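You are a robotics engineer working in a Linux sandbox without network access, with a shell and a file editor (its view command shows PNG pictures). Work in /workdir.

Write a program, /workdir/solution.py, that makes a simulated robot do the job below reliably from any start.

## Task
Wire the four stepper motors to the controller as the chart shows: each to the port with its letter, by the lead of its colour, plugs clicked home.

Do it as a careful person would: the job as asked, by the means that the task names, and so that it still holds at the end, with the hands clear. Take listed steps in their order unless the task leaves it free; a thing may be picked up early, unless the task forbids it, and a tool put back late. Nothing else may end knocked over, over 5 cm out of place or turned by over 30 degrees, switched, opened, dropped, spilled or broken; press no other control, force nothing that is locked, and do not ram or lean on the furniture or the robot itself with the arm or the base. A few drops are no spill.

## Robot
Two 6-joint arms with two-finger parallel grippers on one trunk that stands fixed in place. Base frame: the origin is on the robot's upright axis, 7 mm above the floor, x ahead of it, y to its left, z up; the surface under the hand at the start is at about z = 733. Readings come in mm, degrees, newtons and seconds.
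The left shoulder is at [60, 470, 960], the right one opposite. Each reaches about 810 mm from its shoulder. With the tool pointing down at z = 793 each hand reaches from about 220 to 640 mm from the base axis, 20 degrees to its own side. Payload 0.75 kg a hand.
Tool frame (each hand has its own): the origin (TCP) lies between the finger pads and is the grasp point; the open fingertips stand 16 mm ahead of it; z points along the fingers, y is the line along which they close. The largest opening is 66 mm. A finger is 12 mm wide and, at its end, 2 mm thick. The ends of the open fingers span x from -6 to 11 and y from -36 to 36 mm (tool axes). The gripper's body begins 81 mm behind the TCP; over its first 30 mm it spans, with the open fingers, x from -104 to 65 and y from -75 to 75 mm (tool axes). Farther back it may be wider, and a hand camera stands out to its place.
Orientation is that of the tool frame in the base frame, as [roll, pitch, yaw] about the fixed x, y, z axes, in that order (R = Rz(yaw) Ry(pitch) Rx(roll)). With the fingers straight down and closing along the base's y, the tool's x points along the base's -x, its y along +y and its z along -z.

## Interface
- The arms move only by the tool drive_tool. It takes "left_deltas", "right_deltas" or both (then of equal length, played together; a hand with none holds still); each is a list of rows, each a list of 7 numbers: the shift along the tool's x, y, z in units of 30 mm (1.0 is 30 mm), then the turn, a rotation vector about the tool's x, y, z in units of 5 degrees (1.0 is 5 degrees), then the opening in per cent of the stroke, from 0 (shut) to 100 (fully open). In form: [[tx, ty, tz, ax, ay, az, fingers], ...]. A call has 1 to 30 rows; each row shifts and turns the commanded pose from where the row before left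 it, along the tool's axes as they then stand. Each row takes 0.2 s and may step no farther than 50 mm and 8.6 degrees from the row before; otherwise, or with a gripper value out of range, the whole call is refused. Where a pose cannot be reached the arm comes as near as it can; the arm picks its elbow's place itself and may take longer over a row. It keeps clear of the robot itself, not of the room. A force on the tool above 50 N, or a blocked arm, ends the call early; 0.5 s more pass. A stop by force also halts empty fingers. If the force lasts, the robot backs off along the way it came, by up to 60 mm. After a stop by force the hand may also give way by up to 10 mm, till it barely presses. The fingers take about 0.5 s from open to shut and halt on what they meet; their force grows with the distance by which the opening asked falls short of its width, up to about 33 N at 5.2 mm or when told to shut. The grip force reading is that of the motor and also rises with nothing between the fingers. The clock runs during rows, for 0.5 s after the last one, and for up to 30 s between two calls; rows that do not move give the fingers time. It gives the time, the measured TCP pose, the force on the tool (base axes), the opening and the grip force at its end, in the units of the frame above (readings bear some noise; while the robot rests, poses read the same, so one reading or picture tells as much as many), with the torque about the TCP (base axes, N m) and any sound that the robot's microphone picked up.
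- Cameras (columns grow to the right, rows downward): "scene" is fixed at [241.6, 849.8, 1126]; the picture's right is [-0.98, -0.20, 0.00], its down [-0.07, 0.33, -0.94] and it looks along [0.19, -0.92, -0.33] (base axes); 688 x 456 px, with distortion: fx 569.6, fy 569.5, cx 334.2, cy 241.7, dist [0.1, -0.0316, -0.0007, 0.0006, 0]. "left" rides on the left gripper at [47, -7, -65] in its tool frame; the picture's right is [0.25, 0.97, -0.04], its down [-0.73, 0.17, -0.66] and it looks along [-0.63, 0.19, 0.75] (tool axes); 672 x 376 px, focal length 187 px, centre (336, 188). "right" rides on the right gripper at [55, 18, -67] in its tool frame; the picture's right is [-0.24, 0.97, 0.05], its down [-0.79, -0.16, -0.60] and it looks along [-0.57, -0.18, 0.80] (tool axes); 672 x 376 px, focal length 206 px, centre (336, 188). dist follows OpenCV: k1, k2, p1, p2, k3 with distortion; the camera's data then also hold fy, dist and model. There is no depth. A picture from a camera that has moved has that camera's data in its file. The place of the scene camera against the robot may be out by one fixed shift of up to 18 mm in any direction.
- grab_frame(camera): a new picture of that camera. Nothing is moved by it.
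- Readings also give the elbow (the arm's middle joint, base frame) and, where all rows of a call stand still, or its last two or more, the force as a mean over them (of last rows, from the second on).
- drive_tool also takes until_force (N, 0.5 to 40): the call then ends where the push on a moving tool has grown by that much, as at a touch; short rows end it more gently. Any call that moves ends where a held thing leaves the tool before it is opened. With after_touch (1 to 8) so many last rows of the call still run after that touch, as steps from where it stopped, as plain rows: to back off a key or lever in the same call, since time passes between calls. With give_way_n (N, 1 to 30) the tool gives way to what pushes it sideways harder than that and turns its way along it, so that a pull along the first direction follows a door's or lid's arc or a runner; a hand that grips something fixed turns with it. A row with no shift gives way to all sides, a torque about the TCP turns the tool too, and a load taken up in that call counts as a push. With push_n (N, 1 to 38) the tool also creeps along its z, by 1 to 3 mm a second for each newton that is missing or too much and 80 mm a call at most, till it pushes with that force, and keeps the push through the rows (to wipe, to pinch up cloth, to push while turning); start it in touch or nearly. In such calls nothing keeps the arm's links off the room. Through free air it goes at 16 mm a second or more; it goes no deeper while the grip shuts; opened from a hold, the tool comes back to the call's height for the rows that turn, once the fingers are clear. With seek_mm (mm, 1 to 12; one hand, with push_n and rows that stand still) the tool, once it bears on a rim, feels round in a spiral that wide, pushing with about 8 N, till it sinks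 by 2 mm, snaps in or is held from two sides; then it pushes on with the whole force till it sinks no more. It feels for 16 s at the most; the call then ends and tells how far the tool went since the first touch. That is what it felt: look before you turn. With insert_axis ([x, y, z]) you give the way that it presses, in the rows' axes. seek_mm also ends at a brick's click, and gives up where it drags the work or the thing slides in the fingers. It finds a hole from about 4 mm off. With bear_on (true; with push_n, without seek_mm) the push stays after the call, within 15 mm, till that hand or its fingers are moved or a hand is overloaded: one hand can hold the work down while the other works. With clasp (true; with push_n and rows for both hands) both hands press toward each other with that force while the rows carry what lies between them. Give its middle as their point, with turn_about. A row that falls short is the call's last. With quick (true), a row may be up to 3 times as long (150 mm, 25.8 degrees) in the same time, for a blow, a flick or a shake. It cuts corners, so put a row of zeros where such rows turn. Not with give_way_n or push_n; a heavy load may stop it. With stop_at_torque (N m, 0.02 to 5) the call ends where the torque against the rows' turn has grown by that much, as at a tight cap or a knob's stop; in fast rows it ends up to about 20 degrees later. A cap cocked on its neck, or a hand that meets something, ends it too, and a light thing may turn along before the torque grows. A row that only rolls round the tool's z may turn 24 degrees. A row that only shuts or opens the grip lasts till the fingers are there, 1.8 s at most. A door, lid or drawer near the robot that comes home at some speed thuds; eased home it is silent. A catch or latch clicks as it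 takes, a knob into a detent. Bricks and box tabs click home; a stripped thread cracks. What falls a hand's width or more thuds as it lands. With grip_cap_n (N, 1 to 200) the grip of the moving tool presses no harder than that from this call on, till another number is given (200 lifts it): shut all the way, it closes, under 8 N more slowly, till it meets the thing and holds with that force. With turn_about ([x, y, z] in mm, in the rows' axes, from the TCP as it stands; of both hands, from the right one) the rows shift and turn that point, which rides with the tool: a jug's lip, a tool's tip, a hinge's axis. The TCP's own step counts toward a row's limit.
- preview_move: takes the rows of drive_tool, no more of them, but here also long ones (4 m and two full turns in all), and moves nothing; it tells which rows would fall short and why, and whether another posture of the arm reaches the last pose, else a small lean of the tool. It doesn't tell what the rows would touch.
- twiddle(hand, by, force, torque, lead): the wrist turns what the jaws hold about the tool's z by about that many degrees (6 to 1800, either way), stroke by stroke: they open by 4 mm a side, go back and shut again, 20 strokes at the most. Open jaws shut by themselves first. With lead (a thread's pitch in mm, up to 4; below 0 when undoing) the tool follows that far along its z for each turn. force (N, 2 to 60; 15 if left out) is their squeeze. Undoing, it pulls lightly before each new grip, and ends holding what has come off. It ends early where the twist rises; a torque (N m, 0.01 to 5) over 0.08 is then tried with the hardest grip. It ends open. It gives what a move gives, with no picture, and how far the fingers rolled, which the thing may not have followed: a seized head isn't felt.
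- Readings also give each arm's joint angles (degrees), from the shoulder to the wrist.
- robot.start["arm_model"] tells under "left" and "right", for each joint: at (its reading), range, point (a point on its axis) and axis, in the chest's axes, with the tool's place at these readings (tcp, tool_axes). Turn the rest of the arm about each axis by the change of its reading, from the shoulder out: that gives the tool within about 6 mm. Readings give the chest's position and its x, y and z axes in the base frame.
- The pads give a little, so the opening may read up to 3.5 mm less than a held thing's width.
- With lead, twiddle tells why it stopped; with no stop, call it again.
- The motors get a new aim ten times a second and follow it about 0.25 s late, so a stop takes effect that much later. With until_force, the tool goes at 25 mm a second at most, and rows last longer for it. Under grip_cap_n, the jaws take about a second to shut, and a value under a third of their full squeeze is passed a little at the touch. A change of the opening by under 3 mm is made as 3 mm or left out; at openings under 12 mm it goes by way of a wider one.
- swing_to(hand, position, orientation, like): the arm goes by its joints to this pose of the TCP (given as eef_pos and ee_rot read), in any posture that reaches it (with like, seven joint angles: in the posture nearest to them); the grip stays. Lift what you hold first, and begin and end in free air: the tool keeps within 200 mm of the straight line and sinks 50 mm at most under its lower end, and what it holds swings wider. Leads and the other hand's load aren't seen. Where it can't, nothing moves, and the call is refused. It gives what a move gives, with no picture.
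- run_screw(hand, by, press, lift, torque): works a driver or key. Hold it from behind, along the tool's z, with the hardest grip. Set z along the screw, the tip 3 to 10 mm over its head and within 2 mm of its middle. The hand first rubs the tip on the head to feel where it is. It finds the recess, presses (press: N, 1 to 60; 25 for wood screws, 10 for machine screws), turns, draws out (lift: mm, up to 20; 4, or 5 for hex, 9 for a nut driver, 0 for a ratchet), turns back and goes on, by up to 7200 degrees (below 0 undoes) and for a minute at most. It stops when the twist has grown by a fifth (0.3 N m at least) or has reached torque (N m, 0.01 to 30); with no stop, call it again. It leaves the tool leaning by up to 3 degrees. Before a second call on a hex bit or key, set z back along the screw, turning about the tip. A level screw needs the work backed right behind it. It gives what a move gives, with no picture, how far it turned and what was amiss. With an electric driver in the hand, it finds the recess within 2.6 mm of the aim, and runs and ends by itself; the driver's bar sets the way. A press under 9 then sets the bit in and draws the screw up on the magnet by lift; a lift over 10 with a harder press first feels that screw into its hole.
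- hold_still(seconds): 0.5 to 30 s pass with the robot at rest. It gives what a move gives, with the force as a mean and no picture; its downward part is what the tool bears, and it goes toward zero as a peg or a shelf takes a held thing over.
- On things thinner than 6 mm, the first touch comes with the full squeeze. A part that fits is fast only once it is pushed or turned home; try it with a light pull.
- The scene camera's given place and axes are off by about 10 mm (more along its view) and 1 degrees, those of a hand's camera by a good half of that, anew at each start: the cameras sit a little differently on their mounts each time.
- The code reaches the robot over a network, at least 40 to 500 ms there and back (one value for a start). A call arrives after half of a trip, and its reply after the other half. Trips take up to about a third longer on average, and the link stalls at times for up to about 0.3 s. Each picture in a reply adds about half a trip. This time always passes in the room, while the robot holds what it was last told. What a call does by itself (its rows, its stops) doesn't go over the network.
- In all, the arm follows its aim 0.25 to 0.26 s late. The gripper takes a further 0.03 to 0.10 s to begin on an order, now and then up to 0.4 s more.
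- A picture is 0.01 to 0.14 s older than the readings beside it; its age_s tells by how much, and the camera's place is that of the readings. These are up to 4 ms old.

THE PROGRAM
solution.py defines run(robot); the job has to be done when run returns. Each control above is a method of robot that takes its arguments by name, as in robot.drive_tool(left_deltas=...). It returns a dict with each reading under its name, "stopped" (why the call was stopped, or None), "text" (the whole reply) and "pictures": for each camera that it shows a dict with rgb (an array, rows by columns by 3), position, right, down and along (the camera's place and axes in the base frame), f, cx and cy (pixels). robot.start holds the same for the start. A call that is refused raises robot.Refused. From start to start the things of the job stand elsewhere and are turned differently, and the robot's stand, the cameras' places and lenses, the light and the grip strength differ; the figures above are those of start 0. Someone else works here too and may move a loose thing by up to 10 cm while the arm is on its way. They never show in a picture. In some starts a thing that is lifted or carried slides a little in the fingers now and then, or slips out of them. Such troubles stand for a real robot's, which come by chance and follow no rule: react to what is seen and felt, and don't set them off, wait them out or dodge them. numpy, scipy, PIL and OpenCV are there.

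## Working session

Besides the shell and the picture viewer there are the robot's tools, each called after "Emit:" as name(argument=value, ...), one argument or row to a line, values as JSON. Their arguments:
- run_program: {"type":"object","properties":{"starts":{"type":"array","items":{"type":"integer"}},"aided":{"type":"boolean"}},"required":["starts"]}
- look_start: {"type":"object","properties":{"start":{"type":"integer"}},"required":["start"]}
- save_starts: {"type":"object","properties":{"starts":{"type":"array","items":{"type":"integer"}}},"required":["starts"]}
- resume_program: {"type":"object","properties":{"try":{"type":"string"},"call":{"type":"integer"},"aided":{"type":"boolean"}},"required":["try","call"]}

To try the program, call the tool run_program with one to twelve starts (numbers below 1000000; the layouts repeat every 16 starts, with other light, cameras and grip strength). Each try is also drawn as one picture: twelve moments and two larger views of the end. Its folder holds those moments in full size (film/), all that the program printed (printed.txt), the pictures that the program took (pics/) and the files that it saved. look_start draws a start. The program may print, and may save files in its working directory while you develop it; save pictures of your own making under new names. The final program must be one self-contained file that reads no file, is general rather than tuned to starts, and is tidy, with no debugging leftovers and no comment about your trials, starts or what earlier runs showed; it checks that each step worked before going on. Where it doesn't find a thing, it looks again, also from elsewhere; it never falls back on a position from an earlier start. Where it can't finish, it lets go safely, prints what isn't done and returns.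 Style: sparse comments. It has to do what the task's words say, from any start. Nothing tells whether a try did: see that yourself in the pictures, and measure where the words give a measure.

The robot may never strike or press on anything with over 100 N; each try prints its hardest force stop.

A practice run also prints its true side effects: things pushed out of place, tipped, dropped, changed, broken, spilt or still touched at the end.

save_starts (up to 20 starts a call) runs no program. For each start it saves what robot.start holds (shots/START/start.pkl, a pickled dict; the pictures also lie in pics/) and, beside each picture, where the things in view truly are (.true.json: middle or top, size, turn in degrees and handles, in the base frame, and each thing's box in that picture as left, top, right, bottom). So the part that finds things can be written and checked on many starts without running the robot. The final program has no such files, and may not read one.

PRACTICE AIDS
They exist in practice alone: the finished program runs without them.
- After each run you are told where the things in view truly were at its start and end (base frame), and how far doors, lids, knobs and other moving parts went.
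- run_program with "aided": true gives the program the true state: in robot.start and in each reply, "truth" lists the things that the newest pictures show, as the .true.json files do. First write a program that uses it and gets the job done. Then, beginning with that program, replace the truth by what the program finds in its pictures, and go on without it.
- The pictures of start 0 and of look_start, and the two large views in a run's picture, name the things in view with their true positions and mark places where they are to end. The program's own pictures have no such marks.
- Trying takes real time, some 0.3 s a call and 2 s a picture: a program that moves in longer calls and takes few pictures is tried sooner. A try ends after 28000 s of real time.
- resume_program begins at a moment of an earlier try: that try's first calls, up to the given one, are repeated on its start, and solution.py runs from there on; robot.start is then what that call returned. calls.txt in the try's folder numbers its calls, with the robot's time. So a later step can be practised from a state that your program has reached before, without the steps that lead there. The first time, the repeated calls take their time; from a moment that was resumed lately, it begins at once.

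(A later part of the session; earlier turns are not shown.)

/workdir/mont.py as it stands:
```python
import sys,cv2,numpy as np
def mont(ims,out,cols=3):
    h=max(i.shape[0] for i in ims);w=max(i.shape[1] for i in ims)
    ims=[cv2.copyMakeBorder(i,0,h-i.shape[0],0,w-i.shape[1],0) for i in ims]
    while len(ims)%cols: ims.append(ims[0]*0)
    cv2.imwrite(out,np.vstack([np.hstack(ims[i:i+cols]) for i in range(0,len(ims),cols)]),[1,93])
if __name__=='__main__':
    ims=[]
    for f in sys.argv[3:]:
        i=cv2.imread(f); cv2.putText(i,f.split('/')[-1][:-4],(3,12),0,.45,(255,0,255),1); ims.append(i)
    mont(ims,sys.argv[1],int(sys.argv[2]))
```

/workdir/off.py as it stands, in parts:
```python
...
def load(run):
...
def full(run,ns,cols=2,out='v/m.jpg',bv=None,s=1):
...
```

```bash
cd /workdir && grep -E "WORK|TROUBLE|drag|CORD|width|INSERT|GAP|TEXT| at |edges" runs/022_start40/notes.txt | cut -c1-190 | head -130
```

```text
 127.2 #61 edges -299.29 -347.22
 127.2 #61 at red lead to X of the controller (array([345.16, 322.56, 736.37]), 84)
 127.2 #61 at red lead to X of the motors (array([ 406.19, -172.58,  736.37]), -116)
 127.2 #61 at yellow lead to Y of the controller (array([370.35, 324.19, 736.37]), 140)
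 127.2 #61 at yellow lead to Y of the motors (array([ 325.62, -128.9 ,  736.37]), -140)
 127.2 #61 CORD END
 127.2 #61 at green lead to Z of the controller (array([261.98, 342.44, 736.37]), 108)
 127.2 #61 at green lead to Z of the motors (array([ 267.  , -149.  ,  732.68]), 0)
 127.2 #61 at blue lead to E of the controller (array([435.63, 372.8 , 736.37]), 116)
 127.2 #61 at blue lead to E of the motors (array([ 490.06, -114.5 ,  736.37]), -76)
 134.2 #63 WORK blue lead to E of the controller [435.51 372.72 736.68] 114.7 PLUG left 40
 149.8 #75 width 16.86 clearance 0
 172.2 #91 TEXT ['heard: snap']
 175.8 #93 INSERT True 8.12 [ 46.33  44.87  89.81 -65.8   29.22 -87.29]
 210.8 #97 GAP blue lead to E of the controller 0.25 1
 222.1 #101 WORK blue lead to E of the motors [ 500.59 -201.53  736.68] -101.07 MOVE right 25
 247.9 #113 width 16.86 clearance 0
 271.1 #124 WORK blue lead to E of the motors [ 311.19 -213.06  736.68] -99.7 PLUG right 40
 288.9 #135 width 16.86 clearance 0
 300.4 #143 width 16.86 clearance 0
 326.0 #159 TEXT ['heard: snap']
 329.4 #161 INSERT True 7.84 [ 47.36  47.93  82.91 -55.9   34.7  -89.71]
 334.4 #165 GAP blue lead to E of the motors 0.37 1
 343.6 #169 WORK yellow lead to Y of the controller [371.56 323.49 736.68] 140.01 PLUG left 40
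 362.5 #180 width 16.86 clearance 0
 389.9 #196 TEXT ['heard: snap']
 393.5 #198 INSERT True 7.74 [ 37.58  37.78 106.62 -92.57  20.57 -67.44]
 398.0 #202 GAP yellow lead to Y of the controller 1.03 1
 407.6 #206 WORK yellow lead to Y of the motors [ 319.87 -129.97  736.68] -149.28 PLUG right 40
 427.8 #217 width 16.86 clearance 0
 454.9 #233 TEXT ['heard: snap']
 458.4 #235 INSERT True 7.97 [ 42.61  41.83  96.52 -71.5   29.86 -75.81]
 463.5 #239 GAP yellow lead to Y of the motors 0.22 1
 472.3 #243 WORK red lead to X of the controller [339.58 324.33 736.68] 98.51 PLUG left 40
 489.8 #254 width 17.07 clearance 0
 516.0 #270 TEXT ['heard: snap']
 519.7 #272 INSERT True 7.52 [  31.82   34.96  112.16 -103.56   16.44  -59.33]
 524.7 #276 GAP red lead to X of the controller 0.85 1
 534.0 #280 WORK red lead to X of the motors [ 451.09 -176.61  736.68] -96.31 PLUG right 28
 550.8 #290 width 16.86 clearance 0
 588.4 #311 TEXT ['stopped in row 3 (right hand): the force on the tool passed its limit at 50 N (the readings are from after the stop); the commanded pose is now the measured one']
 588.4 #311 TROUBLE the right arm was stopped (stopped in row 3 (right hand): the force on the tool passed its limit at 50 N (the readings are from after the stop); the commanded pose is now
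 589.7 #312 TEXT ['stopped in row 3 (right hand): the force on the tool passed its limit at 57 N (the readings are from after the stop); the commanded pose is now the measured one']
 599.8 #319 WORK red lead to X of the motors [477.88 -34.52 736.68] 6.83 PLUG right 40
 617.1 #332 width 16.86 clearance 0
 628.3 #340 width 17.59 clearance 0
 652.7 #356 TEXT ['heard: snap']
 655.9 #358 INSERT True 8.93 [ 51.88  58.76  58.72 -41.24  49.38 -99.95]
 661.4 #362 GAP red lead to X of the motors 0.43 1
 667.7 #365 WORK green lead to Z of the motors [ 261.22 -150.79  736.68] -90.94 MOVE right 25
 690.8 #376 width 17.07 clearance 0
 705.8 #386 WORK green lead to Z of the motors [384.7  -85.73 736.68] -53.78 PLUG left 34
 729.6 #399 width 16.86 clearance 0
 754.9 #415 TEXT ['heard: snap']
 758.1 #417 INSERT True 8.78 [  52.98   60.07   53.58  -34.81   47.8  -116.69]
 763.0 #421 GAP green lead to Z of the motors 0.13 1
 800.0 #441 CORD END
 800.0 #441 at green lead to Z of the controller (array([246.  , 127.  , 732.68]), 0)
 811.4 #446 WORK green lead to Z of the controller [246.   127.   732.68] 0.0 DRAG False False
 811.4 #446 drag 22.82 [268.23 121.94 731.68] [388.23 121.94 731.68] left 0 0
 824.8 #454 cord width 1.4
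 870.5 #479 CORD END
 870.5 #479 at green lead to Z of the controller (array([246.  , 118.  , 732.68]), 0)
 881.8 #484 WORK green lead to Z of the controller [246.   118.   732.68] 0.0 DRAG False False
 881.8 #484 drag 22.54 [268.3  114.86 731.68] [388.3  114.86 731.68] left 0 0
 894.8 #492 cord width 1.0
 942.5 #517 CORD END
 942.5 #517 at green lead to Z of the controller (array([246.  , 109.  , 732.68]), 0)
 955.0 #522 WORK green lead to Z of the controller [246.   109.   732.68] 0.0 DRAG False False
 955.0 #522 drag 22.85 [268.03 103.   731.68] [388.03 103.   731.68] left 0 0
 968.1 #530 cord width 0.5
 968.1 #530 TROUBLE the fingers didn't get its cord alone
1006.0 #552 CORD END
1006.0 #552 at green lead to Z of the controller (array([246.  , 109.  , 732.68]), 0)
1019.0 #557 WORK green lead to Z of the controller [246.   109.   732.68] 0.0 DRAG False False
1019.0 #557 drag 41.68 [284.17  92.29 731.68] [404.17  92.29 731.68] left 0 0
1035.8 #566 cord width 0.0
1035.8 #566 TROUBLE the fingers didn't get its cord alone
1076.1 #588 CORD END
1076.1 #588 at green lead to Z of the controller (array([246.  , 106.  , 732.68]), 0)
1087.8 #593 WORK green lead to Z of the controller [246.   106.   732.68] 0.0 DRAG False False
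1087.8 #593 drag 58.74 [304.25  98.5  731.68] [424.25  98.5  731.68] left 0 0
1103.2 #601 cord width 0.0
1103.2 #601 TROUBLE the fingers didn't get its cord alone
1142.7 #623 CORD END
1142.7 #623 at green lead to Z of the controller (array([246.  , 109.  , 732.68]), 0)
1155.7 #628 WORK green lead to Z of the controller [246.   109.   732.68] 0.0 DRAG False False
1155.7 #628 drag 77.57 [322.18  94.39 731.68] [442.18  94.39 731.68] left 0 0
1167.9 #636 cord width 0.0
1167.9 #636 TROUBLE the fingers didn't get its cord alone
1197.9 #654 CORD END
1197.9 #654 at green lead to Z of the controller (array([246.  , 103.  , 732.68]), 0)
1209.2 #659 WORK green lead to Z of the controller [246.   103.   732.68] 0.0 DRAG False False
1209.2 #659 drag 94.55 [340.38 108.56 731.68] [460.38 108.56 731.68] left 0 0
1223.2 #667 cord width 1.7
1266.7 #692 CORD END
1266.7 #692 at green lead to Z of the controller (array([246.  ,  88.  , 732.68]), 0)
1278.3 #697 WORK green lead to Z of the controller [246.    88.   732.68] 0.0 DRAG False False
1278.3 #697 drag 94.32 [340.14  93.77 731.68] [460.14  93.77 731.68] left 0 0
1292.0 #704 cord width 1.2
1336.0 #729 CORD END
1336.0 #729 at green lead to Z of the controller (array([246.  ,  88.  , 732.68]), 0)
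1347.8 #734 WORK green lead to Z of the controller [246.    88.   732.68] 0.0 DRAG False False
1347.8 #734 drag 22.41 [268.36  86.93 731.68] [388.36  86.93 731.68] left 0 0
1360.3 #741 cord width 0.0
1360.3 #741 TROUBLE the fingers didn't get its cord alone
1398.3 #763 CORD END
1398.3 #763 at green lead to Z of the controller (array([246.  ,  85.  , 732.68]), 0)
1411.7 #768 WORK green lead to Z of the controller [246.    85.   732.68] 0.0 DRAG False False
1411.7 #768 drag 32.85 [276.93  73.99 731.68] [396.93  73.99 731.68] left 0 0
1427.4 #776 cord width 0.0
1427.4 #776 TROUBLE the fingers didn't get its cord alone
1467.8 #798 CORD END
1467.8 #798 at green lead to Z of the controller (array([246.  ,  82.  , 732.68]), 0)
1479.2 #803 WORK green lead to Z of the controller [246.    82.   732.68] 0.0 DRAG False False
1479.2 #803 drag 48.94 [294.93  81.41 731.68] [414.93  81.41 731.68] left 0 0
1492.4 #811 cord width 0.0
1492.4 #811 TROUBLE the fingers didn't get its cord alone
1530.5 #833 CORD END
1530.5 #833 at green lead to Z of the controller (array([246.  ,  82.  , 732.68]), 0)
1543.5 #838 WORK green lead to Z of the controller [246.    82.   732.68] 0.0 DRAG False False
1543.5 #838 drag 59.55 [303.74  67.43 731.68] [423.74  67.43 731.68] left 0 0
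1555.1 #846 cord width 0.0
1555.1 #846 TROUBLE the fingers didn't get its cord alone
1585.0 #864 CORD END
1585.0 #864 at green lead to Z of the controller (array([246.  ,  76.  , 732.68]), 0)
1596.9 #869 WORK green lead to Z of the controller [246.    76.   732.68] 0.0 DRAG False False
1596.9 #869 drag 76.63 [322.62  76.19 731.68] [442.62  76.19 731.68] left 0 0
1612.1 #877 cord width 0.2
1612.1 #877 TROUBLE the fingers didn't get its cord alone
```

```bash
cd /workdir && cat t22.py off.py; ls runs/022_start40 runs/022_start40/film
```

```text
from off import *
run=sys.argv[1]; a,c=map(int,sys.argv[2].split('-')); col=sys.argv[3]
L=pickle.load(open('runs/'+run+'/log.pkl','rb'))
for m in L['moves']:
    if a<=m['n']<=c:
        print(m['n'],m['hand'],m['aim'][:3,3].round(),round(m['width'],1),[(np.round(t['centre']).tolist(),round(t['yaw']+90),round(t['tilt'])) for t in m['truth'] if t['name'].startswith(col)])
import glob,pickle,sys,time
for f in sorted(glob.glob('/workdir/src/[a-y]_*.py')): exec(compile(open(f).read(),f,'exec'))
np.set_printoptions(precision=2,suppress=True,linewidth=200)
from mont import mont
QUIET=[1]
def note(*a):
    if not QUIET[0]: print(*a)
class FakeArm:
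    def __init__(s,hand,model,bench): s.hand=hand;s.chain=Chain(model,[0,0,960]);s.bench=bench;s.mat_tint=np.array([-.28,-.1])
    @property
    def error(s): return s.bench.x[s.bench.of_arm[s.hand]]
    def true_tool(s,q,e=None):
        e=s.error if e is None else e
        return s.chain.tool(q+e[:6]+e[6:12]*s.chain.weight(q))
def load_old(run):
    L,M,am=pickle.load(open(run+'/log.pkl','rb')); b=Bench(); A={h:FakeArm(h,am[h],b) for h in HANDS}; V={h:[] for h in HANDS}
    for l in L:
        h=l['h']
        if h=='scene': continue
        a=A[h];r=l['r'];a.q=a.chain.joints(pose(r[h+'_eef_pos'],Rotation.from_euler('xyz',r[h+'_ee_rot'],degrees=True).as_matrix()));a.width=r[h+'_width']
        if a.q is None: a.q=np.array(r[h+'_joint angles'])[JOINTS]
        v=View(l['pic'],a);v.truth=l['truth'];V[h].append(v)
    return b,V
def big(v,s=3): return cv2.resize(np.ascontiguousarray(v.rgb[...,::-1]).astype('u1'),None,fx=s,fy=s,interpolation=cv2.INTER_CUBIC)
def dots(im,uv,s,c,r=20):
    for p in uv: cv2.circle(im,tuple(np.round(((p+.5)*s-.5)*16).astype(int).tolist()),r,c,-1,cv2.LINE_AA,4)
def crop(im,c,w,h):
    return cv2.getRectSubPix(im,(w,h),(float(c[0]),float(c[1])))
def load(run):
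    L=pickle.load(open(run+'/log.pkl','rb')); b=Bench(); A={h:FakeArm(h,L['model'][h],b) for h in HANDS}; V=[]
    fs=[f for f in glob.glob(run+'/pics/*.png') if int(f.split('/')[-1].split('_')[0])>0 and 'scene' not in f.split('/')[-1]]
    fs.sort(key=lambda f:int(f.split('/')[-1].split('_')[0]))
    for l,f in zip(L['views'],fs):
        a=A[l['hand']];a.q=l['q'];a.width=l['width'];a.mat_tint=l['tint']
        v=View(dict(l['pic'],rgb=cv2.imread(f)[...,::-1]),a);v.truth=l['truth'];v.n=l['n'];v.x=l['x'];v.file=f;V.append(v)
    b.x=L['views'][-1]['x'].copy(); b.log=L; b.arms=A
    return b,V
def tagged(b,V,tag): return [v for v,l in zip(V,b.log['views']) if l.get('tag')==tag]
LOG={'views':[{}]}
def offline_job(run):
    b,V=load(run); j=Job.__new__(Job); j.bench=b; j.arms=[]; j.hand=hand_points(OPEN); j.ends=[]; j.arm=None
    for h in HANDS:
        a=Arm.__new__(Arm); a.hand=h;a.side=SIDE[h];a.bench=b;a.chain=b.arms[h].chain; j.arms.append(a)
    return j,b,V
def truth_plugs(v,colour=None):
    out=[]
    for t in v.truth or []:
        if 'plug' in t['name'] and (colour is None or t['name'].startswith(colour)):
            out.append(level(t['centre'],t['yaw']+90)@pose(R=turn(EY*(90-t['tilt'])))@pose(EX*12.5*t['size'][2]/43))
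    return out
def draw_plug(im,v,P,s,c,size=1,th=1):
    for box in PlugShape.solids[:2]:
        C=corners(*box)*size; uv=v.pixels(apply(inv(v.cam)@P,C))
        for i in range(8):
            for j in range(i):
                if bin(i^j).count('1')==1: cv2.line(im,*[tuple(np.round(((uv[k]+.5)*s-.5)*16).astype(int).tolist()) for k in (i,j)],c,th,cv2.LINE_AA,4)
def show(run,ns,s=2,w=520,h=400,cols=3,out='v/m.jpg',bv=None,draw=True):
    b,V=bv or load(run); ims=[]
    for v,l in zip(V,b.log['views']):
        if v.n in ns:
            im=big(v,s); c=v.centre*s
            for col,g,sp,P,x in l.get('plugs',[]):
                b.x=x
                if draw: draw_plug(im,v,P,s,(255,0,255),b.size)
                c=v.pixels(apply(inv(v.cam)@P,-8*EX))*s
            im=crop(im,c,w,h); cv2.putText(im,str(v.n),(5,20),0,.7,(255,255,255),2); ims.append(im)
    while len(ims)%cols: ims.append(ims[0]*0)
    cv2.imwrite(out,np.vstack([np.hstack(ims[i:i+cols]) for i in range(0,len(ims),cols)]),[1,88])
if 'fit_lying' not in globals():
    def fit_lying(v,c,P): return fit_plug(v,c,[P, P @ pose(EZ * 2, turn(EX * 90))], LYING)
import re
def job_at(run,n,jbv=None):
    j,b,V=jbv or offline_job(run); notes=open(run+'/notes.txt').read()
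    if not hasattr(j,'ground'):
        ne=int(re.search(r'#(\d+) edges',notes)[1]); j.ground=Ground(b,[v for v in V if v.n<=ne and v.cam[2,2]<-.3])
    m=re.search(r'#%d WORK (\w+) lead to (\w) of the (\w+) \[(.*?)\] (\S+)'%n,notes); c,l,rn=m[1],m[2],m[3]
    j.view=[v for v in V if v.n<=n][-1]
    e=End(c,ROWS[rn=='motors'],l,('XYZE','ZXEY')[rn=='motors'].index(l)); e.other=End(c,ROWS[rn!="motors"],l,("XYZE","ZXEY")[rn!="motors"].index(l)); e.place=level([float(x) for x in m[4].split()],float(m[5]))
    j.ground.plugs=[P for P in truth_plugs(j.view) if norm(P[:3,3]-e.place[:3,3])>12]
    return j,b,V,e
def draw_ground(j,e,extra=()):
    g=j.ground; im=cv2.applyColorMap(np.uint8(np.clip(g.heights+20+10*(g.inland>0),0,170)*1.5),cv2.COLORMAP_VIRIDIS); im=cv2.resize(im,None,fx=3,fy=3,interpolation=cv2.INTER_NEAREST)
    for P,c in [(P,(255,255,255)) for P in g.plugs]+[(e.place,(0,0,255))]+[(P,(0,255,255)) for P in extra]:
        for box in PlugShape.solids: fill_hull(im,g.cells(apply(P,corners(*box)))*3+1,c)
    return np.ascontiguousarray(im.transpose(1,0,2)[::-1,::-1][:570])
def full(run,ns,cols=2,out='v/m.jpg',bv=None,s=1):
    b,V=bv or load(run); ims=[]; notes=open(run+'/notes.txt').read()
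    for v,l in zip(V,b.log['views']):
        if v.n in ns:
            im=big(v,s); cv2.putText(im,str(v.n),(5,360*s),0,.7,(255,255,255),2); ims.append(im)
            m=re.search(r'#%d drag \S+ \[(.*?)\] \[(.*?)\]'%v.n,notes)
            if m:
                a,c=[tuple((v.pixels(apply(inv(v.cam),[float(x) for x in m[k].split()]))*s).astype(int).tolist()) for k in (1,2)]; cv2.arrowedLine(im,a,c,(255,0,255),1)
    while len(ims)%cols: ims.append(ims[0]*0)
    cv2.imwrite(out,np.vstack([np.hstack(ims[i:i+cols]) for i in range(0,len(ims),cols)]),[1,88])
runs/022_start40:
calls.txt
film
film.png
log.pkl
notes.txt
pics
printed.txt
solution.py

runs/022_start40/film:
00_0s.png
01_53s.png
02_107s.png
03_235s.png
04_363s.png
05_560s.png
06_811s.png
07_999s.png
08_1234s.png
09_1604s.png
10_1972s.png
11_2389s.png
```

```bash
cd /workdir && python3 t22.py 022_start40 360-450 green | cut -c1-170; python3 - <<'E'
from off import *
b,V=load('runs/022_start40')
print([v.n for v in V if 350<v.n<580])
for v in V:
    if v.n>40 and v.n<450: print(v.n, v.arm.hand,[(np.round(t['centre']).tolist()) for t in v.truth or [] if t['name'].startswith('green') and 'plug' in t['name']])
E
```

```text
360 right [490. -33. 814.] 27.1 [([269.0, 329.0, 737.0], 108, 90), ([258.0, -142.0, 737.0], 267, 90)]
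361 right [489. -33. 808.] 44.2 [([269.0, 329.0, 737.0], 108, 90), ([258.0, -142.0, 737.0], 267, 90)]
363 right [489. -32. 896.] 44.2 [([269.0, 329.0, 737.0], 108, 90), ([258.0, -142.0, 737.0], 267, 90)]
364 right [ 186. -131.  888.] 44.2 [([269.0, 329.0, 737.0], 108, 90), ([258.0, -142.0, 737.0], 267, 90)]
366 right [ 254. -115.  883.] 44.2 [([269.0, 329.0, 737.0], 108, 90), ([258.0, -142.0, 737.0], 267, 90)]
367 right [ 255. -118.  790.] 44.2 [([269.0, 329.0, 737.0], 108, 90), ([258.0, -142.0, 737.0], 267, 90)]
369 right [ 253. -133.  771.] 27.1 [([269.0, 329.0, 737.0], 108, 90), ([258.0, -142.0, 737.0], 267, 90)]
371 right [ 247. -131.  765.] 27.1 [([269.0, 329.0, 737.0], 108, 90), ([258.0, -142.0, 737.0], 267, 90)]
372 right [ 246. -131.  755.] 27.1 [([269.0, 329.0, 737.0], 108, 90), ([258.0, -142.0, 737.0], 267, 90)]
373 right [ 246. -131.  750.] 27.1 [([269.0, 329.0, 737.0], 108, 90), ([258.0, -142.0, 737.0], 267, 90)]
374 right [ 249. -125.  747.] 27.1 [([269.0, 329.0, 737.0], 108, 90), ([258.0, -142.0, 737.0], 267, 90)]
375 right [ 249. -125.  745.] 27.4 [([269.0, 329.0, 737.0], 108, 90), ([258.0, -142.0, 737.0], 267, 90)]
376 right [ 249. -125.  745.] 16.3 [([269.0, 329.0, 737.0], 109, 90), ([255.0, -141.0, 737.0], 266, 90)]
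377 right [ 250. -108.  804.] 16.3 [([269.0, 329.0, 737.0], 109, 90), ([257.0, -127.0, 783.0], 266, 90)]
378 right [352. -49. 792.] 16.3 [([255.0, 357.0, 737.0], 123, 90), ([366.0, -59.0, 783.0], -34, 89)]
379 right [360. -56. 800.] 16.3 [([251.0, 364.0, 737.0], 134, 90), ([373.0, -64.0, 780.0], -33, 90)]
380 right [359. -61. 755.] 16.3 [([251.0, 365.0, 737.0], 136, 90), ([375.0, -67.0, 749.0], -33, 90)]
381 right [362. -55. 749.] 16.3 [([250.0, 367.0, 737.0], 138, 90), ([376.0, -65.0, 739.0], -33, 89)]
382 right [362. -55. 749.] 27.4 [([250.0, 368.0, 737.0], 139, 90), ([376.0, -70.0, 737.0], -40, 90)]
383 right [351. -44. 805.] 27.1 [([250.0, 368.0, 737.0], 139, 90), ([376.0, -80.0, 737.0], -54, 90)]
384 right [349. -46. 895.] 44.2 [([250.0, 368.0, 737.0], 139, 90), ([376.0, -80.0, 737.0], -54, 90)]
385 right [309. -43. 890.] 44.2 [([250.0, 368.0, 737.0], 139, 90), ([376.0, -80.0, 737.0], -54, 90)]
387 right [ 271. -382. 1004.] 44.2 [([250.0, 368.0, 737.0], 139, 90), ([376.0, -80.0, 737.0], -54, 90)]
388 left [359. -63. 880.] 43.9 [([250.0, 368.0, 737.0], 139, 90), ([376.0, -80.0, 737.0], -54, 90)]
389 left [346. -64. 788.] 43.9 [([250.0, 368.0, 737.0], 139, 90), ([376.0, -80.0, 737.0], -54, 90)]
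391 left [364. -80. 775.] 26.9 [([250.0, 368.0, 737.0], 139, 90), ([376.0, -80.0, 737.0], -54, 90)]
393 left [363. -80. 770.] 26.9 [([250.0, 368.0, 737.0], 139, 90), ([376.0, -80.0, 737.0], -54, 90)]
394 left [358. -83. 761.] 26.9 [([250.0, 368.0, 737.0], 139, 90), ([376.0, -80.0, 737.0], -54, 90)]
395 left [358. -83. 756.] 26.9 [([250.0, 368.0, 737.0], 139, 90), ([376.0, -80.0, 737.0], -54, 90)]
396 left [358. -83. 750.] 26.9 [([250.0, 368.0, 737.0], 139, 90), ([376.0, -80.0, 737.0], -54, 90)]
397 left [357. -82. 747.] 27.1 [([250.0, 368.0, 737.0], 139, 90), ([376.0, -80.0, 737.0], -54, 90)]
398 left [357. -83. 746.] 27.1 [([250.0, 368.0, 737.0], 139, 90), ([376.0, -80.0, 737.0], -54, 90)]
399 left [357. -83. 746.] 16.1 [([250.0, 368.0, 737.0], 139, 90), ([379.0, -80.0, 737.0], -53, 90)]
401 left [345. -66. 801.] 16.1 [([249.0, 370.0, 737.0], 139, 90), ([365.0, -65.0, 777.0], -54, 89)]
402 left [472.   9. 797.] 16.1 [([233.0, 392.0, 735.0], 157, 84), ([488.0, 23.0, 784.0], 0, 89)]
403 left [483.   6. 776.] 16.1 [([222.0, 400.0, 716.0], 151, 60), ([499.0, 19.0, 762.0], -2, 90)]
404 left [492.   8. 775.] 16.1 [([208.0, 127.0, 538.0], 112, 15), ([508.0, 20.0, 760.0], -1, 89)]
406 left [498.   6. 777.] 16.1 [([211.0, 162.0, 542.0], 109, 4), ([514.0, 19.0, 762.0], -2, 90)]
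407 left [500.   8. 777.] 16.1 [([211.0, 162.0, 542.0], 110, 4), ([515.0, 20.0, 762.0], -2, 90)]
408 left [502.   8. 776.] 16.1 [([210.0, 162.0, 544.0], 110, 4), ([517.0, 21.0, 761.0], -2, 90)]
409 left [503.   8. 776.] 16.1 [([209.0, 161.0, 546.0], 112, 4), ([518.0, 20.0, 761.0], -1, 90)]
410 left [505.   6. 779.] 16.1 [([209.0, 160.0, 549.0], 115, 3), ([521.0, 17.0, 762.0], -2, 90)]
411 left [506.   9. 779.] 16.1 [([208.0, 159.0, 548.0], 117, 4), ([521.0, 20.0, 762.0], -2, 90)]
412 left [524.  22. 780.] 16.1 [([208.0, 158.0, 548.0], 117, 4), ([522.0, 21.0, 761.0], -2, 88)]
413 left [536.  31. 782.] 16.1 [([206.0, 156.0, 551.0], 121, 4), ([525.0, 20.0, 761.0], -2, 88)]
414 left [559.  52. 785.] 16.1 [([206.0, 155.0, 553.0], 124, 4), ([527.0, 20.0, 761.0], -3, 87)]
415 left [558.  45. 789.] 16.1 [([205.0, 153.0, 555.0], 127, 4), ([529.0, 20.0, 761.0], -4, 87)]
416 left [567.  49. 794.] 16.1 [([205.0, 153.0, 555.0], 128, 4), ([529.0, 20.0, 761.0], -4, 87)]
417 left [513.   7. 781.] 16.1 [([205.0, 153.0, 555.0], 128, 4), ([529.0, 20.0, 761.0], -4, 87)]
418 left [513.   7. 781.] 26.9 [([205.0, 153.0, 555.0], 128, 4), ([529.0, 20.0, 761.0], -4, 87)]
419 left [499.   6. 828.] 26.9 [([205.0, 153.0, 555.0], 128, 4), ([529.0, 20.0, 761.0], -4, 87)]
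420 left [491.   5. 800.] 43.9 [([205.0, 153.0, 555.0], 128, 4), ([529.0, 20.0, 761.0], -4, 87)]
422 left [494.   3. 909.] 43.9 [([205.0, 153.0, 555.0], 128, 4), ([529.0, 20.0, 761.0], -4, 87)]
423 left [205. 283. 888.] 43.9 [([205.0, 153.0, 555.0], 128, 4), ([529.0, 20.0, 761.0], -4, 87)]
425 left [258. 239. 882.] 43.9 [([205.0, 153.0, 555.0], 128, 4), ([529.0, 20.0, 761.0], -4, 87)]
427 left [322.  76. 919.] 43.9 [([205.0, 153.0, 555.0], 128, 4), ([529.0, 20.0, 761.0], -4, 87)]
429 left [457. 250. 920.] 43.9 [([205.0, 153.0, 555.0], 128, 4), ([529.0, 20.0, 761.0], -4, 87)]
431 left [303. 284. 923.] 43.9 [([205.0, 153.0, 555.0], 128, 4), ([529.0, 20.0, 761.0], -4, 87)]
433 left [350. 385. 918.] 43.9 [([205.0, 153.0, 555.0], 128, 4), ([529.0, 20.0, 761.0], -4, 87)]
435 left [ 289.  376. 1010.] 43.9 [([205.0, 153.0, 555.0], 128, 4), ([529.0, 20.0, 761.0], -4, 87)]
436 right [308. -87. 913.] 44.2 [([205.0, 153.0, 555.0], 128, 4), ([529.0, 20.0, 761.0], -4, 87)]
438 right [ 445. -254.  914.] 44.2 [([205.0, 153.0, 555.0], 128, 4), ([529.0, 20.0, 761.0], -4, 87)]
440 right [ 291. -291.  918.] 44.2 [([205.0, 153.0, 555.0], 128, 4), ([529.0, 20.0, 761.0], -4, 87)]
442 right [ 274. -380. 1008.] 44.2 [([205.0, 153.0, 555.0], 128, 4), ([529.0, 20.0, 761.0], -4, 87)]
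443 left [227.  49. 879.] 43.9 [([205.0, 153.0, 555.0], 128, 4), ([529.0, 20.0, 761.0], -4, 87)]
445 left [284.  59. 878.] 43.9 [([205.0, 153.0, 555.0], 128, 4), ([529.0, 20.0, 761.0], -4, 87)]
447 left [271. 113. 885.] 19.0 [([205.0, 153.0, 555.0], 128, 4), ([529.0, 20.0, 761.0], -4, 87)]
448 left [267. 114. 773.] 19.0 [([205.0, 153.0, 555.0], 128, 4), ([529.0, 20.0, 761.0], -4, 87)]
449 left [266. 113. 761.] 19.0 [([205.0, 153.0, 555.0], 128, 4), ([529.0, 20.0, 761.0], -4, 87)]
450 left [267. 114. 753.] 19.0 [([205.0, 153.0, 555.0], 128, 4), ([529.0, 20.0, 761.0], -4, 87)]
[362, 365, 368, 370, 386, 390, 392, 400, 405, 421, 424, 426, 428, 430, 432, 434, 437, 439, 441, 444, 446, 462, 464, 466, 468, 470, 472, 475, 477, 479, 482, 484, 500, 502, 504, 506, 508, 510, 513, 515, 517, 520, 522, 535, 537, 539, 541, 543, 545, 548, 550, 552, 555, 557, 571, 573, 575, 577, 579]
42 left [[269.0, 329.0, 737.0], [258.0, -142.0, 737.0]]
44 left [[269.0, 329.0, 737.0], [258.0, -142.0, 737.0]]
46 left [[269.0, 329.0, 737.0], [258.0, -142.0, 737.0]]
48 left [[269.0, 329.0, 737.0], [258.0, -142.0, 737.0]]
50 left [[269.0, 329.0, 737.0], [258.0, -142.0, 737.0]]
52 left [[269.0, 329.0, 737.0], [258.0, -142.0, 737.0]]
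55 left [[269.0, 329.0, 737.0], [258.0, -142.0, 737.0]]
57 left [[269.0, 329.0, 737.0], [258.0, -142.0, 737.0]]
59 left [[269.0, 329.0, 737.0], [258.0, -142.0, 737.0]]
61 left [[269.0, 329.0, 737.0], [258.0, -142.0, 737.0]]
63 left [[269.0, 329.0, 737.0], [258.0, -142.0, 737.0]]
66 left [[269.0, 329.0, 737.0], [258.0, -142.0, 737.0]]
68 left [[269.0, 329.0, 737.0], [258.0, -142.0, 737.0]]
76 left [[269.0, 329.0, 737.0], [258.0, -142.0, 737.0]]
81 left [[269.0, 329.0, 737.0], [258.0, -142.0, 737.0]]
97 left [[269.0, 329.0, 737.0], [258.0, -142.0, 737.0]]
101 right [[269.0, 329.0, 737.0], [258.0, -142.0, 737.0]]
105 right [[269.0, 329.0, 737.0], [258.0, -142.0, 737.0]]
107 right [[269.0, 329.0, 737.0], [258.0, -142.0, 737.0]]
124 right [[269.0, 329.0, 737.0], [258.0, -142.0, 737.0]]
127 right [[269.0, 329.0, 737.0], [258.0, -142.0, 737.0]]
129 right [[269.0, 329.0, 737.0], [258.0, -142.0, 737.0]]
136 right [[269.0, 329.0, 737.0], [258.0, -142.0, 737.0]]
144 right [[269.0, 329.0, 737.0], [258.0, -142.0, 737.0]]
149 right [[269.0, 329.0, 737.0], [258.0, -142.0, 737.0]]
165 right [[269.0, 329.0, 737.0], [258.0, -142.0, 737.0]]
169 left [[269.0, 329.0, 737.0], [258.0, -142.0, 737.0]]
172 left [[269.0, 329.0, 737.0], [258.0, -142.0, 737.0]]
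174 left [[269.0, 329.0, 737.0], [258.0, -142.0, 737.0]]
181 left [[269.0, 329.0, 737.0], [258.0, -142.0, 737.0]]
186 left [[269.0, 329.0, 737.0], [258.0, -142.0, 737.0]]
202 left [[269.0, 329.0, 737.0], [258.0, -142.0, 737.0]]
206 right [[269.0, 329.0, 737.0], [258.0, -142.0, 737.0]]
209 right [[269.0, 329.0, 737.0], [258.0, -142.0, 737.0]]
211 right [[269.0, 329.0, 737.0], [258.0, -142.0, 737.0]]
218 right [[269.0, 329.0, 737.0], [258.0, -142.0, 737.0]]
223 right [[269.0, 329.0, 737.0], [258.0, -142.0, 737.0]]
239 right [[269.0, 329.0, 737.0], [258.0, -142.0, 737.0]]
243 left [[269.0, 329.0, 737.0], [258.0, -142.0, 737.0]]
246 left [[269.0, 329.0, 737.0], [258.0, -142.0, 737.0]]
248 left [[269.0, 329.0, 737.0], [258.0, -142.0, 737.0]]
255 left [[269.0, 329.0, 737.0], [258.0, -142.0, 737.0]]
260 left [[269.0, 329.0, 737.0], [258.0, -142.0, 737.0]]
276 left [[269.0, 329.0, 737.0], [258.0, -142.0, 737.0]]
280 right [[269.0, 329.0, 737.0], [258.0, -142.0, 737.0]]
283 right [[269.0, 329.0, 737.0], [258.0, -142.0, 737.0]]
285 right [[269.0, 329.0, 737.0], [258.0, -142.0, 737.0]]
291 right [[269.0, 329.0, 737.0], [258.0, -142.0, 737.0]]
296 right [[269.0, 329.0, 737.0], [258.0, -142.0, 737.0]]
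319 right [[269.0, 329.0, 737.0], [258.0, -142.0, 737.0]]
322 right [[269.0, 329.0, 737.0], [258.0, -142.0, 737.0]]
324 right [[269.0, 329.0, 737.0], [258.0, -142.0, 737.0]]
333 right [[269.0, 329.0, 737.0], [258.0, -142.0, 737.0]]
341 right [[269.0, 329.0, 737.0], [258.0, -142.0, 737.0]]
346 right [[269.0, 329.0, 737.0], [258.0, -142.0, 737.0]]
362 right [[269.0, 329.0, 737.0], [258.0, -142.0, 737.0]]
365 right [[269.0, 329.0, 737.0], [258.0, -142.0, 737.0]]
368 right [[269.0, 329.0, 737.0], [258.0, -142.0, 737.0]]
370 right [[269.0, 329.0, 737.0], [258.0, -142.0, 737.0]]
386 right [[250.0, 368.0, 737.0], [376.0, -80.0, 737.0]]
390 left [[250.0, 368.0, 737.0], [376.0, -80.0, 737.0]]
392 left [[250.0, 368.0, 737.0], [376.0, -80.0, 737.0]]
400 left [[250.0, 368.0, 737.0], [379.0, -80.0, 737.0]]
405 left [[209.0, 148.0, 537.0], [508.0, 20.0, 760.0]]
421 left [[205.0, 153.0, 555.0], [529.0, 20.0, 761.0]]
424 left [[205.0, 153.0, 555.0], [529.0, 20.0, 761.0]]
426 left [[205.0, 153.0, 555.0], [529.0, 20.0, 761.0]]
428 left [[205.0, 153.0, 555.0], [529.0, 20.0, 761.0]]
430 left [[205.0, 153.0, 555.0], [529.0, 20.0, 761.0]]
432 left [[205.0, 153.0, 555.0], [529.0, 20.0, 761.0]]
434 left [[205.0, 153.0, 555.0], [529.0, 20.0, 761.0]]
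437 right [[205.0, 153.0, 555.0], [529.0, 20.0, 761.0]]
439 right [[205.0, 153.0, 555.0], [529.0, 20.0, 761.0]]
441 right [[205.0, 153.0, 555.0], [529.0, 20.0, 761.0]]
444 left [[205.0, 153.0, 555.0], [529.0, 20.0, 761.0]]
446 left [[205.0, 153.0, 555.0], [529.0, 20.0, 761.0]]
```

View /workdir/runs/022_start40/film.png

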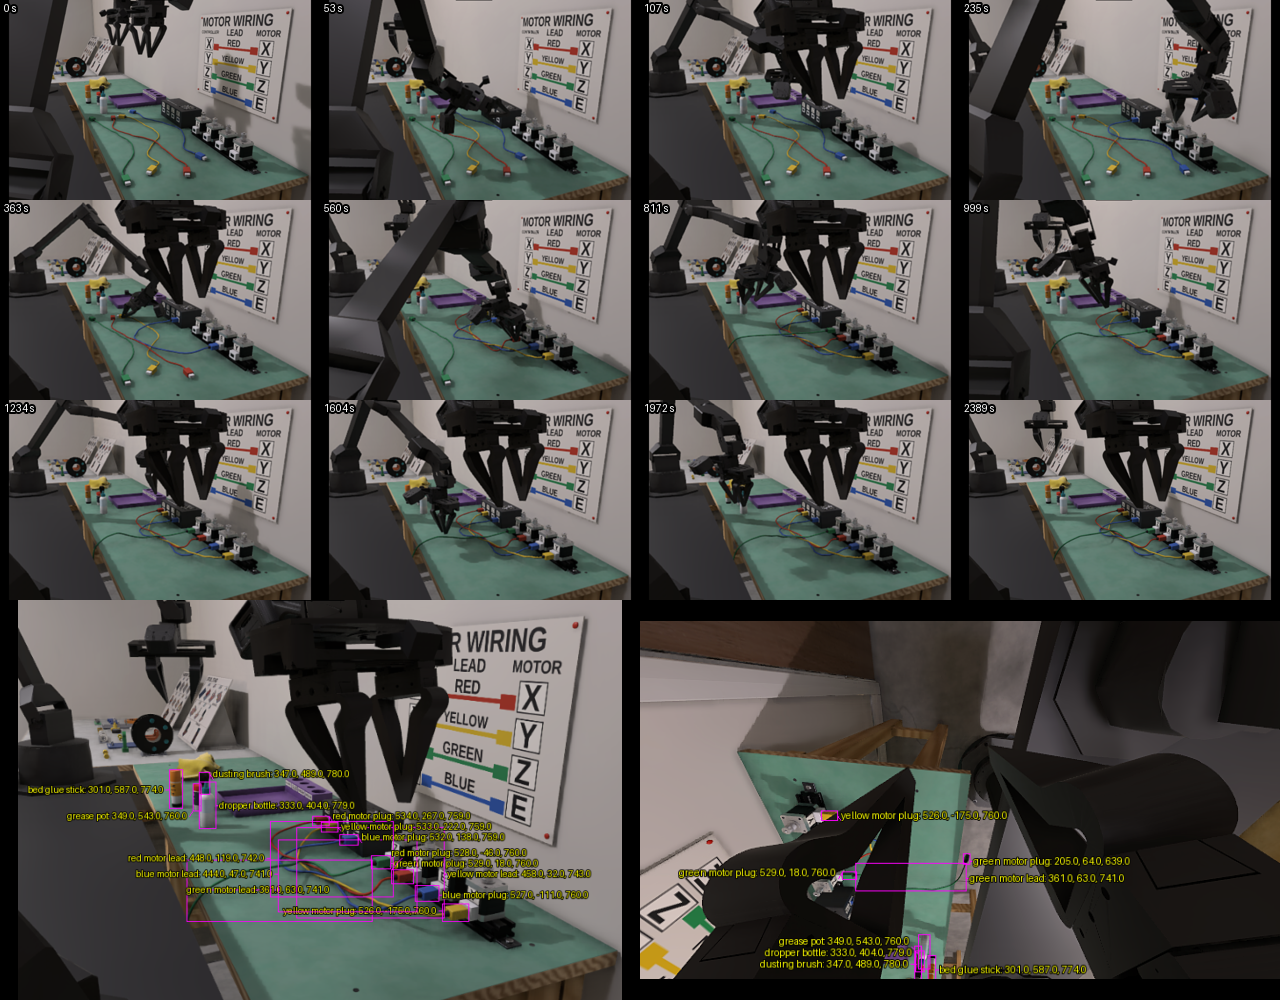

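```bash
cd /workdir && python3 t22.py 022_start40 450-461 green | cut -c1-100; python3 t22.py 022_start40 488-499 green | cut -c1-100;  python3 t22.py 022_start40 662-674 green | cut -c1-100; python3 t22.py 022_start40 700-711 green | cut -c1-100; grep -E "#(44[6-9]|45[0-9]|52[3-9]|530|55[8-9]|56[0-6]|59[4-9]|60[01]) " runs/022_start40/notes.txt | cut -c1-150; python3 - <<'E'
from off import *
full('runs/022_start40',[446,484,522,557,593,659])
E
```

```text
450 left [267. 114. 753.] 19.0 [([205.0, 153.0, 555.0], 128, 4), ([529.0, 20.0, 761.0], -4, 87)]
451 left [270. 106. 751.] 19.0 [([205.0, 153.0, 555.0], 128, 4), ([529.0, 20.0, 761.0], -4, 87)]
452 left [266. 113. 742.] 19.0 [([205.0, 153.0, 555.0], 128, 4), ([529.0, 20.0, 761.0], -4, 87)]
453 left [269. 107. 743.] 19.2 [([205.0, 153.0, 555.0], 128, 4), ([529.0, 20.0, 761.0], -4, 87)]
454 left [269. 107. 743.] 1.4 [([202.0, 147.0, 555.0], 130, 4), ([529.0, 20.0, 761.0], -4, 87)]
455 left [267. 111. 769.] 1.2 [([208.0, 146.0, 563.0], 114, 7), ([529.0, 20.0, 761.0], -4, 87)]
456 left [394. 110. 765.] 1.2 [([202.0, 139.0, 678.0], 200, 27), ([529.0, 20.0, 761.0], -4, 87)]
457 left [393. 106. 753.] 1.2 [([200.0, 138.0, 681.0], 209, 30), ([529.0, 20.0, 761.0], -4, 88)]
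458 left [393. 106. 753.] 27.4 [([201.0, 143.0, 676.0], 178, 27), ([529.0, 20.0, 761.0], -4, 88)]
459 left [396. 103. 810.] 27.4 [([208.0, 140.0, 680.0], 200, 26), ([529.0, 20.0, 761.0], -4, 88)]
460 left [396. 105. 894.] 44.4 [([209.0, 133.0, 553.0], 118, 6), ([529.0, 20.0, 761.0], -4, 88)]
461 left [278.  90. 891.] 44.4 [([205.0, 141.0, 554.0], 119, 5), ([529.0, 20.0, 761.0], -4, 88)]
488 left [268. 109. 753.] 19.2 [([205.0, 141.0, 554.0], 119, 5), ([529.0, 20.0, 761.0], -4, 88)]
489 left [270. 101. 751.] 19.2 [([205.0, 141.0, 554.0], 119, 5), ([529.0, 20.0, 761.0], -4, 88)]
490 left [270. 102. 745.] 19.2 [([205.0, 141.0, 554.0], 119, 5), ([529.0, 20.0, 761.0], -4, 88)]
491 left [265. 108. 740.] 19.4 [([205.0, 141.0, 554.0], 119, 5), ([529.0, 20.0, 761.0], -4, 88)]
492 left [265. 108. 740.] 1.0 [([203.0, 134.0, 556.0], 114, 4), ([529.0, 20.0, 761.0], -4, 88)]
493 left [267. 104. 770.] 1.0 [([223.0, 138.0, 563.0], 105, 3), ([529.0, 20.0, 761.0], -5, 88)]
494 left [393. 104. 765.] 1.0 [([202.0, 135.0, 673.0], 218, 24), ([529.0, 20.0, 760.0], -3, 88)]
495 left [396. 102. 754.] 1.0 [([200.0, 136.0, 677.0], 242, 28), ([529.0, 20.0, 760.0], -3, 88)]
496 left [396. 102. 754.] 26.9 [([201.0, 138.0, 678.0], 211, 28), ([529.0, 19.0, 760.0], -2, 88)]
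497 left [399. 100. 810.] 26.9 [([212.0, 136.0, 681.0], 176, 24), ([529.0, 19.0, 760.0], -2, 88)]
498 left [398. 103. 895.] 43.9 [([221.0, 113.0, 574.0], 126, 5), ([529.0, 19.0, 760.0], -2, 88)]
499 left [279.  83. 891.] 43.9 [([211.0, 118.0, 575.0], 127, 4), ([529.0, 19.0, 760.0], -2, 88)]
662 left [336. 101. 761.] 19.0 [([210.0, 117.0, 577.0], 128, 4), ([529.0, 19.0, 760.0], -2, 89)]
663 left [335. 102. 752.] 19.0 [([210.0, 117.0, 577.0], 128, 4), ([529.0, 19.0, 760.0], -2, 89)]
664 left [338.  94. 752.] 19.0 [([210.0, 117.0, 577.0], 128, 4), ([529.0, 19.0, 760.0], -2, 89)]
665 left [333. 100. 741.] 19.0 [([210.0, 117.0, 577.0], 128, 4), ([529.0, 19.0, 760.0], -2, 89)]
666 left [338.  94. 744.] 19.7 [([210.0, 117.0, 577.0], 128, 4), ([529.0, 19.0, 760.0], -2, 89)]
667 left [338.  94. 744.] 1.7 [([210.0, 114.0, 576.0], 125, 4), ([529.0, 20.0, 760.0], -4, 89)]
668 left [335.  98. 770.] 1.7 [([210.0, 113.0, 576.0], 130, 4), ([529.0, 20.0, 760.0], -4, 89)]
669 left [460.  98. 765.] 1.7 [([206.0, 104.0, 697.0], 180, 39), ([529.0, 18.0, 760.0], 1, 89)]
670 left [463.  96. 754.] 1.7 [([205.0, 105.0, 702.0], 171, 45), ([529.0, 18.0, 760.0], 2, 89)]
671 left [463.  96. 754.] 26.6 [([206.0, 108.0, 700.0], 192, 42), ([529.0, 18.0, 760.0], 2, 89)]
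672 left [465.  94. 813.] 26.6 [([209.0, 106.0, 696.0], 216, 37), ([529.0, 18.0, 760.0], 2, 89)]
673 left [464.  96. 897.] 43.7 [([239.0, 98.0, 572.0], 120, 10), ([529.0, 18.0, 760.0], 2, 89)]
674 left [278.  67. 892.] 43.7 [([212.0, 102.0, 574.0], 123, 4), ([529.0, 18.0, 760.0], 2, 89)]
700 left [334.  87. 760.] 18.7 [([212.0, 102.0, 574.0], 123, 4), ([529.0, 18.0, 760.0], 2, 89)]
701 left [334.  87. 751.] 18.7 [([212.0, 102.0, 574.0], 123, 4), ([529.0, 18.0, 760.0], 2, 89)]
702 left [332.  85. 746.] 18.7 [([212.0, 102.0, 574.0], 123, 4), ([529.0, 18.0, 760.0], 2, 89)]
703 left [338.  77. 747.] 18.7 [([212.0, 102.0, 574.0], 123, 4), ([529.0, 18.0, 760.0], 2, 89)]
704 left [338.  77. 747.] 1.2 [([211.0, 102.0, 574.0], 120, 5), ([529.0, 18.0, 760.0], 2, 89)]
705 left [334.  84. 770.] 1.2 [([212.0, 101.0, 573.0], 125, 5), ([529.0, 18.0, 760.0], 2, 89)]
706 left [460.  82. 767.] 1.2 [([206.0, 94.0, 696.0], 187, 38), ([529.0, 18.0, 760.0], 2, 90)]
707 left [453.  83. 747.] 1.2 [([206.0, 94.0, 696.0], 169, 39), ([529.0, 18.0, 760.0], 2, 90)]
708 left [453.  83. 747.] 27.1 [([206.0, 99.0, 697.0], 186, 40), ([529.0, 18.0, 760.0], 2, 90)]
709 left [459.  78. 809.] 27.1 [([210.0, 99.0, 693.0], 200, 33), ([529.0, 18.0, 760.0], 2, 90)]
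710 left [456.  81. 897.] 44.2 [([227.0, 96.0, 577.0], 121, 5), ([529.0, 18.0, 760.0], 2, 90)]
711 left [277.  50. 894.] 44.2 [([213.0, 97.0, 578.0], 122, 4), ([529.0, 18.0, 760.0], 2, 90)]
 811.4 #446   plug 9 0.33 0.06 [ 4.07 -1.55 -0.48  0.08  0.35 -0.77]
 811.4 #446   plug 7 0.32 0.14 [ 4.81 -0.58 -0.92  0.52  2.37  5.93]
 811.4 #446 WORK green lead to Z of the controller [246.   127.   732.68] 0.0 DRAG False False
 811.4 #446 drag 22.82 [268.23 121.94 731.68] [388.23 121.94 731.68] left 0 0
 819.5 #450   up 10 [ 1.41 -0.13 11.05] [ 1.7 -0.8  3.4]
 820.9 #451   up 5 [ 1.63 -1.87  5.57] [-4.7  7.8  3.4]
 822.1 #452   down 1 [ 0.47 -0.94 -0.29] [-0.4  2.4  4. ]
 823.1 #453   down 3 [ 0.6  -1.19 -0.37] [-5.   9.4  9.9]
 824.8 #454 cord width 1.4
 963.0 #526   up 10 [-0.06 -0.98 10.18] [-4.   8.4  3.6]
 964.2 #527   up 5 [0.08 0.3  5.48] [ 1.1 -1.4  2.1]
 965.5 #528   down 1 [-1.15  1.18 -0.46] [ 0.4 -0.8  4.6]
 966.5 #529   down 3 [-0.94  1.01 -0.57] [-6.6 11.  10.8]
 968.1 #530 cord width 0.5
 968.1 #530 TROUBLE the fingers didn't get its cord alone
1030.8 #562   up 10 [ 1.57 -1.   10.76] [-2.8  7.7  3.8]
1032.0 #563   up 5 [-0.24 -0.63  4.93] [ 0.2 -1.9  3.1]
1033.2 #564   down 1 [-0.57  0.42 -0.64] [ 1.7 -3.   7.6]
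1034.2 #565   down 3 [-0.43  0.19 -0.73] [-6.  11.9  8.7]
1035.8 #566 cord width 0.0
1035.8 #566 TROUBLE the fingers didn't get its cord alone
1097.9 #597   up 10 [ 1.43 -1.54 11.58] [-2.4  5.7  2.6]
1099.2 #598   up 5 [ 0.25 -1.24  5.44] [ 1.2 -1.8  3.8]
1100.5 #599   down 1 [-0.64  0.35 -0.8 ] [-2.1  3.1  5.1]
1101.5 #600   down 3 [-0.64  0.25 -0.8 ] [-1.1  3.4  8.6]
1103.2 #601 cord width 0.0
1103.2 #601 TROUBLE the fingers didn't get its cord alone
```

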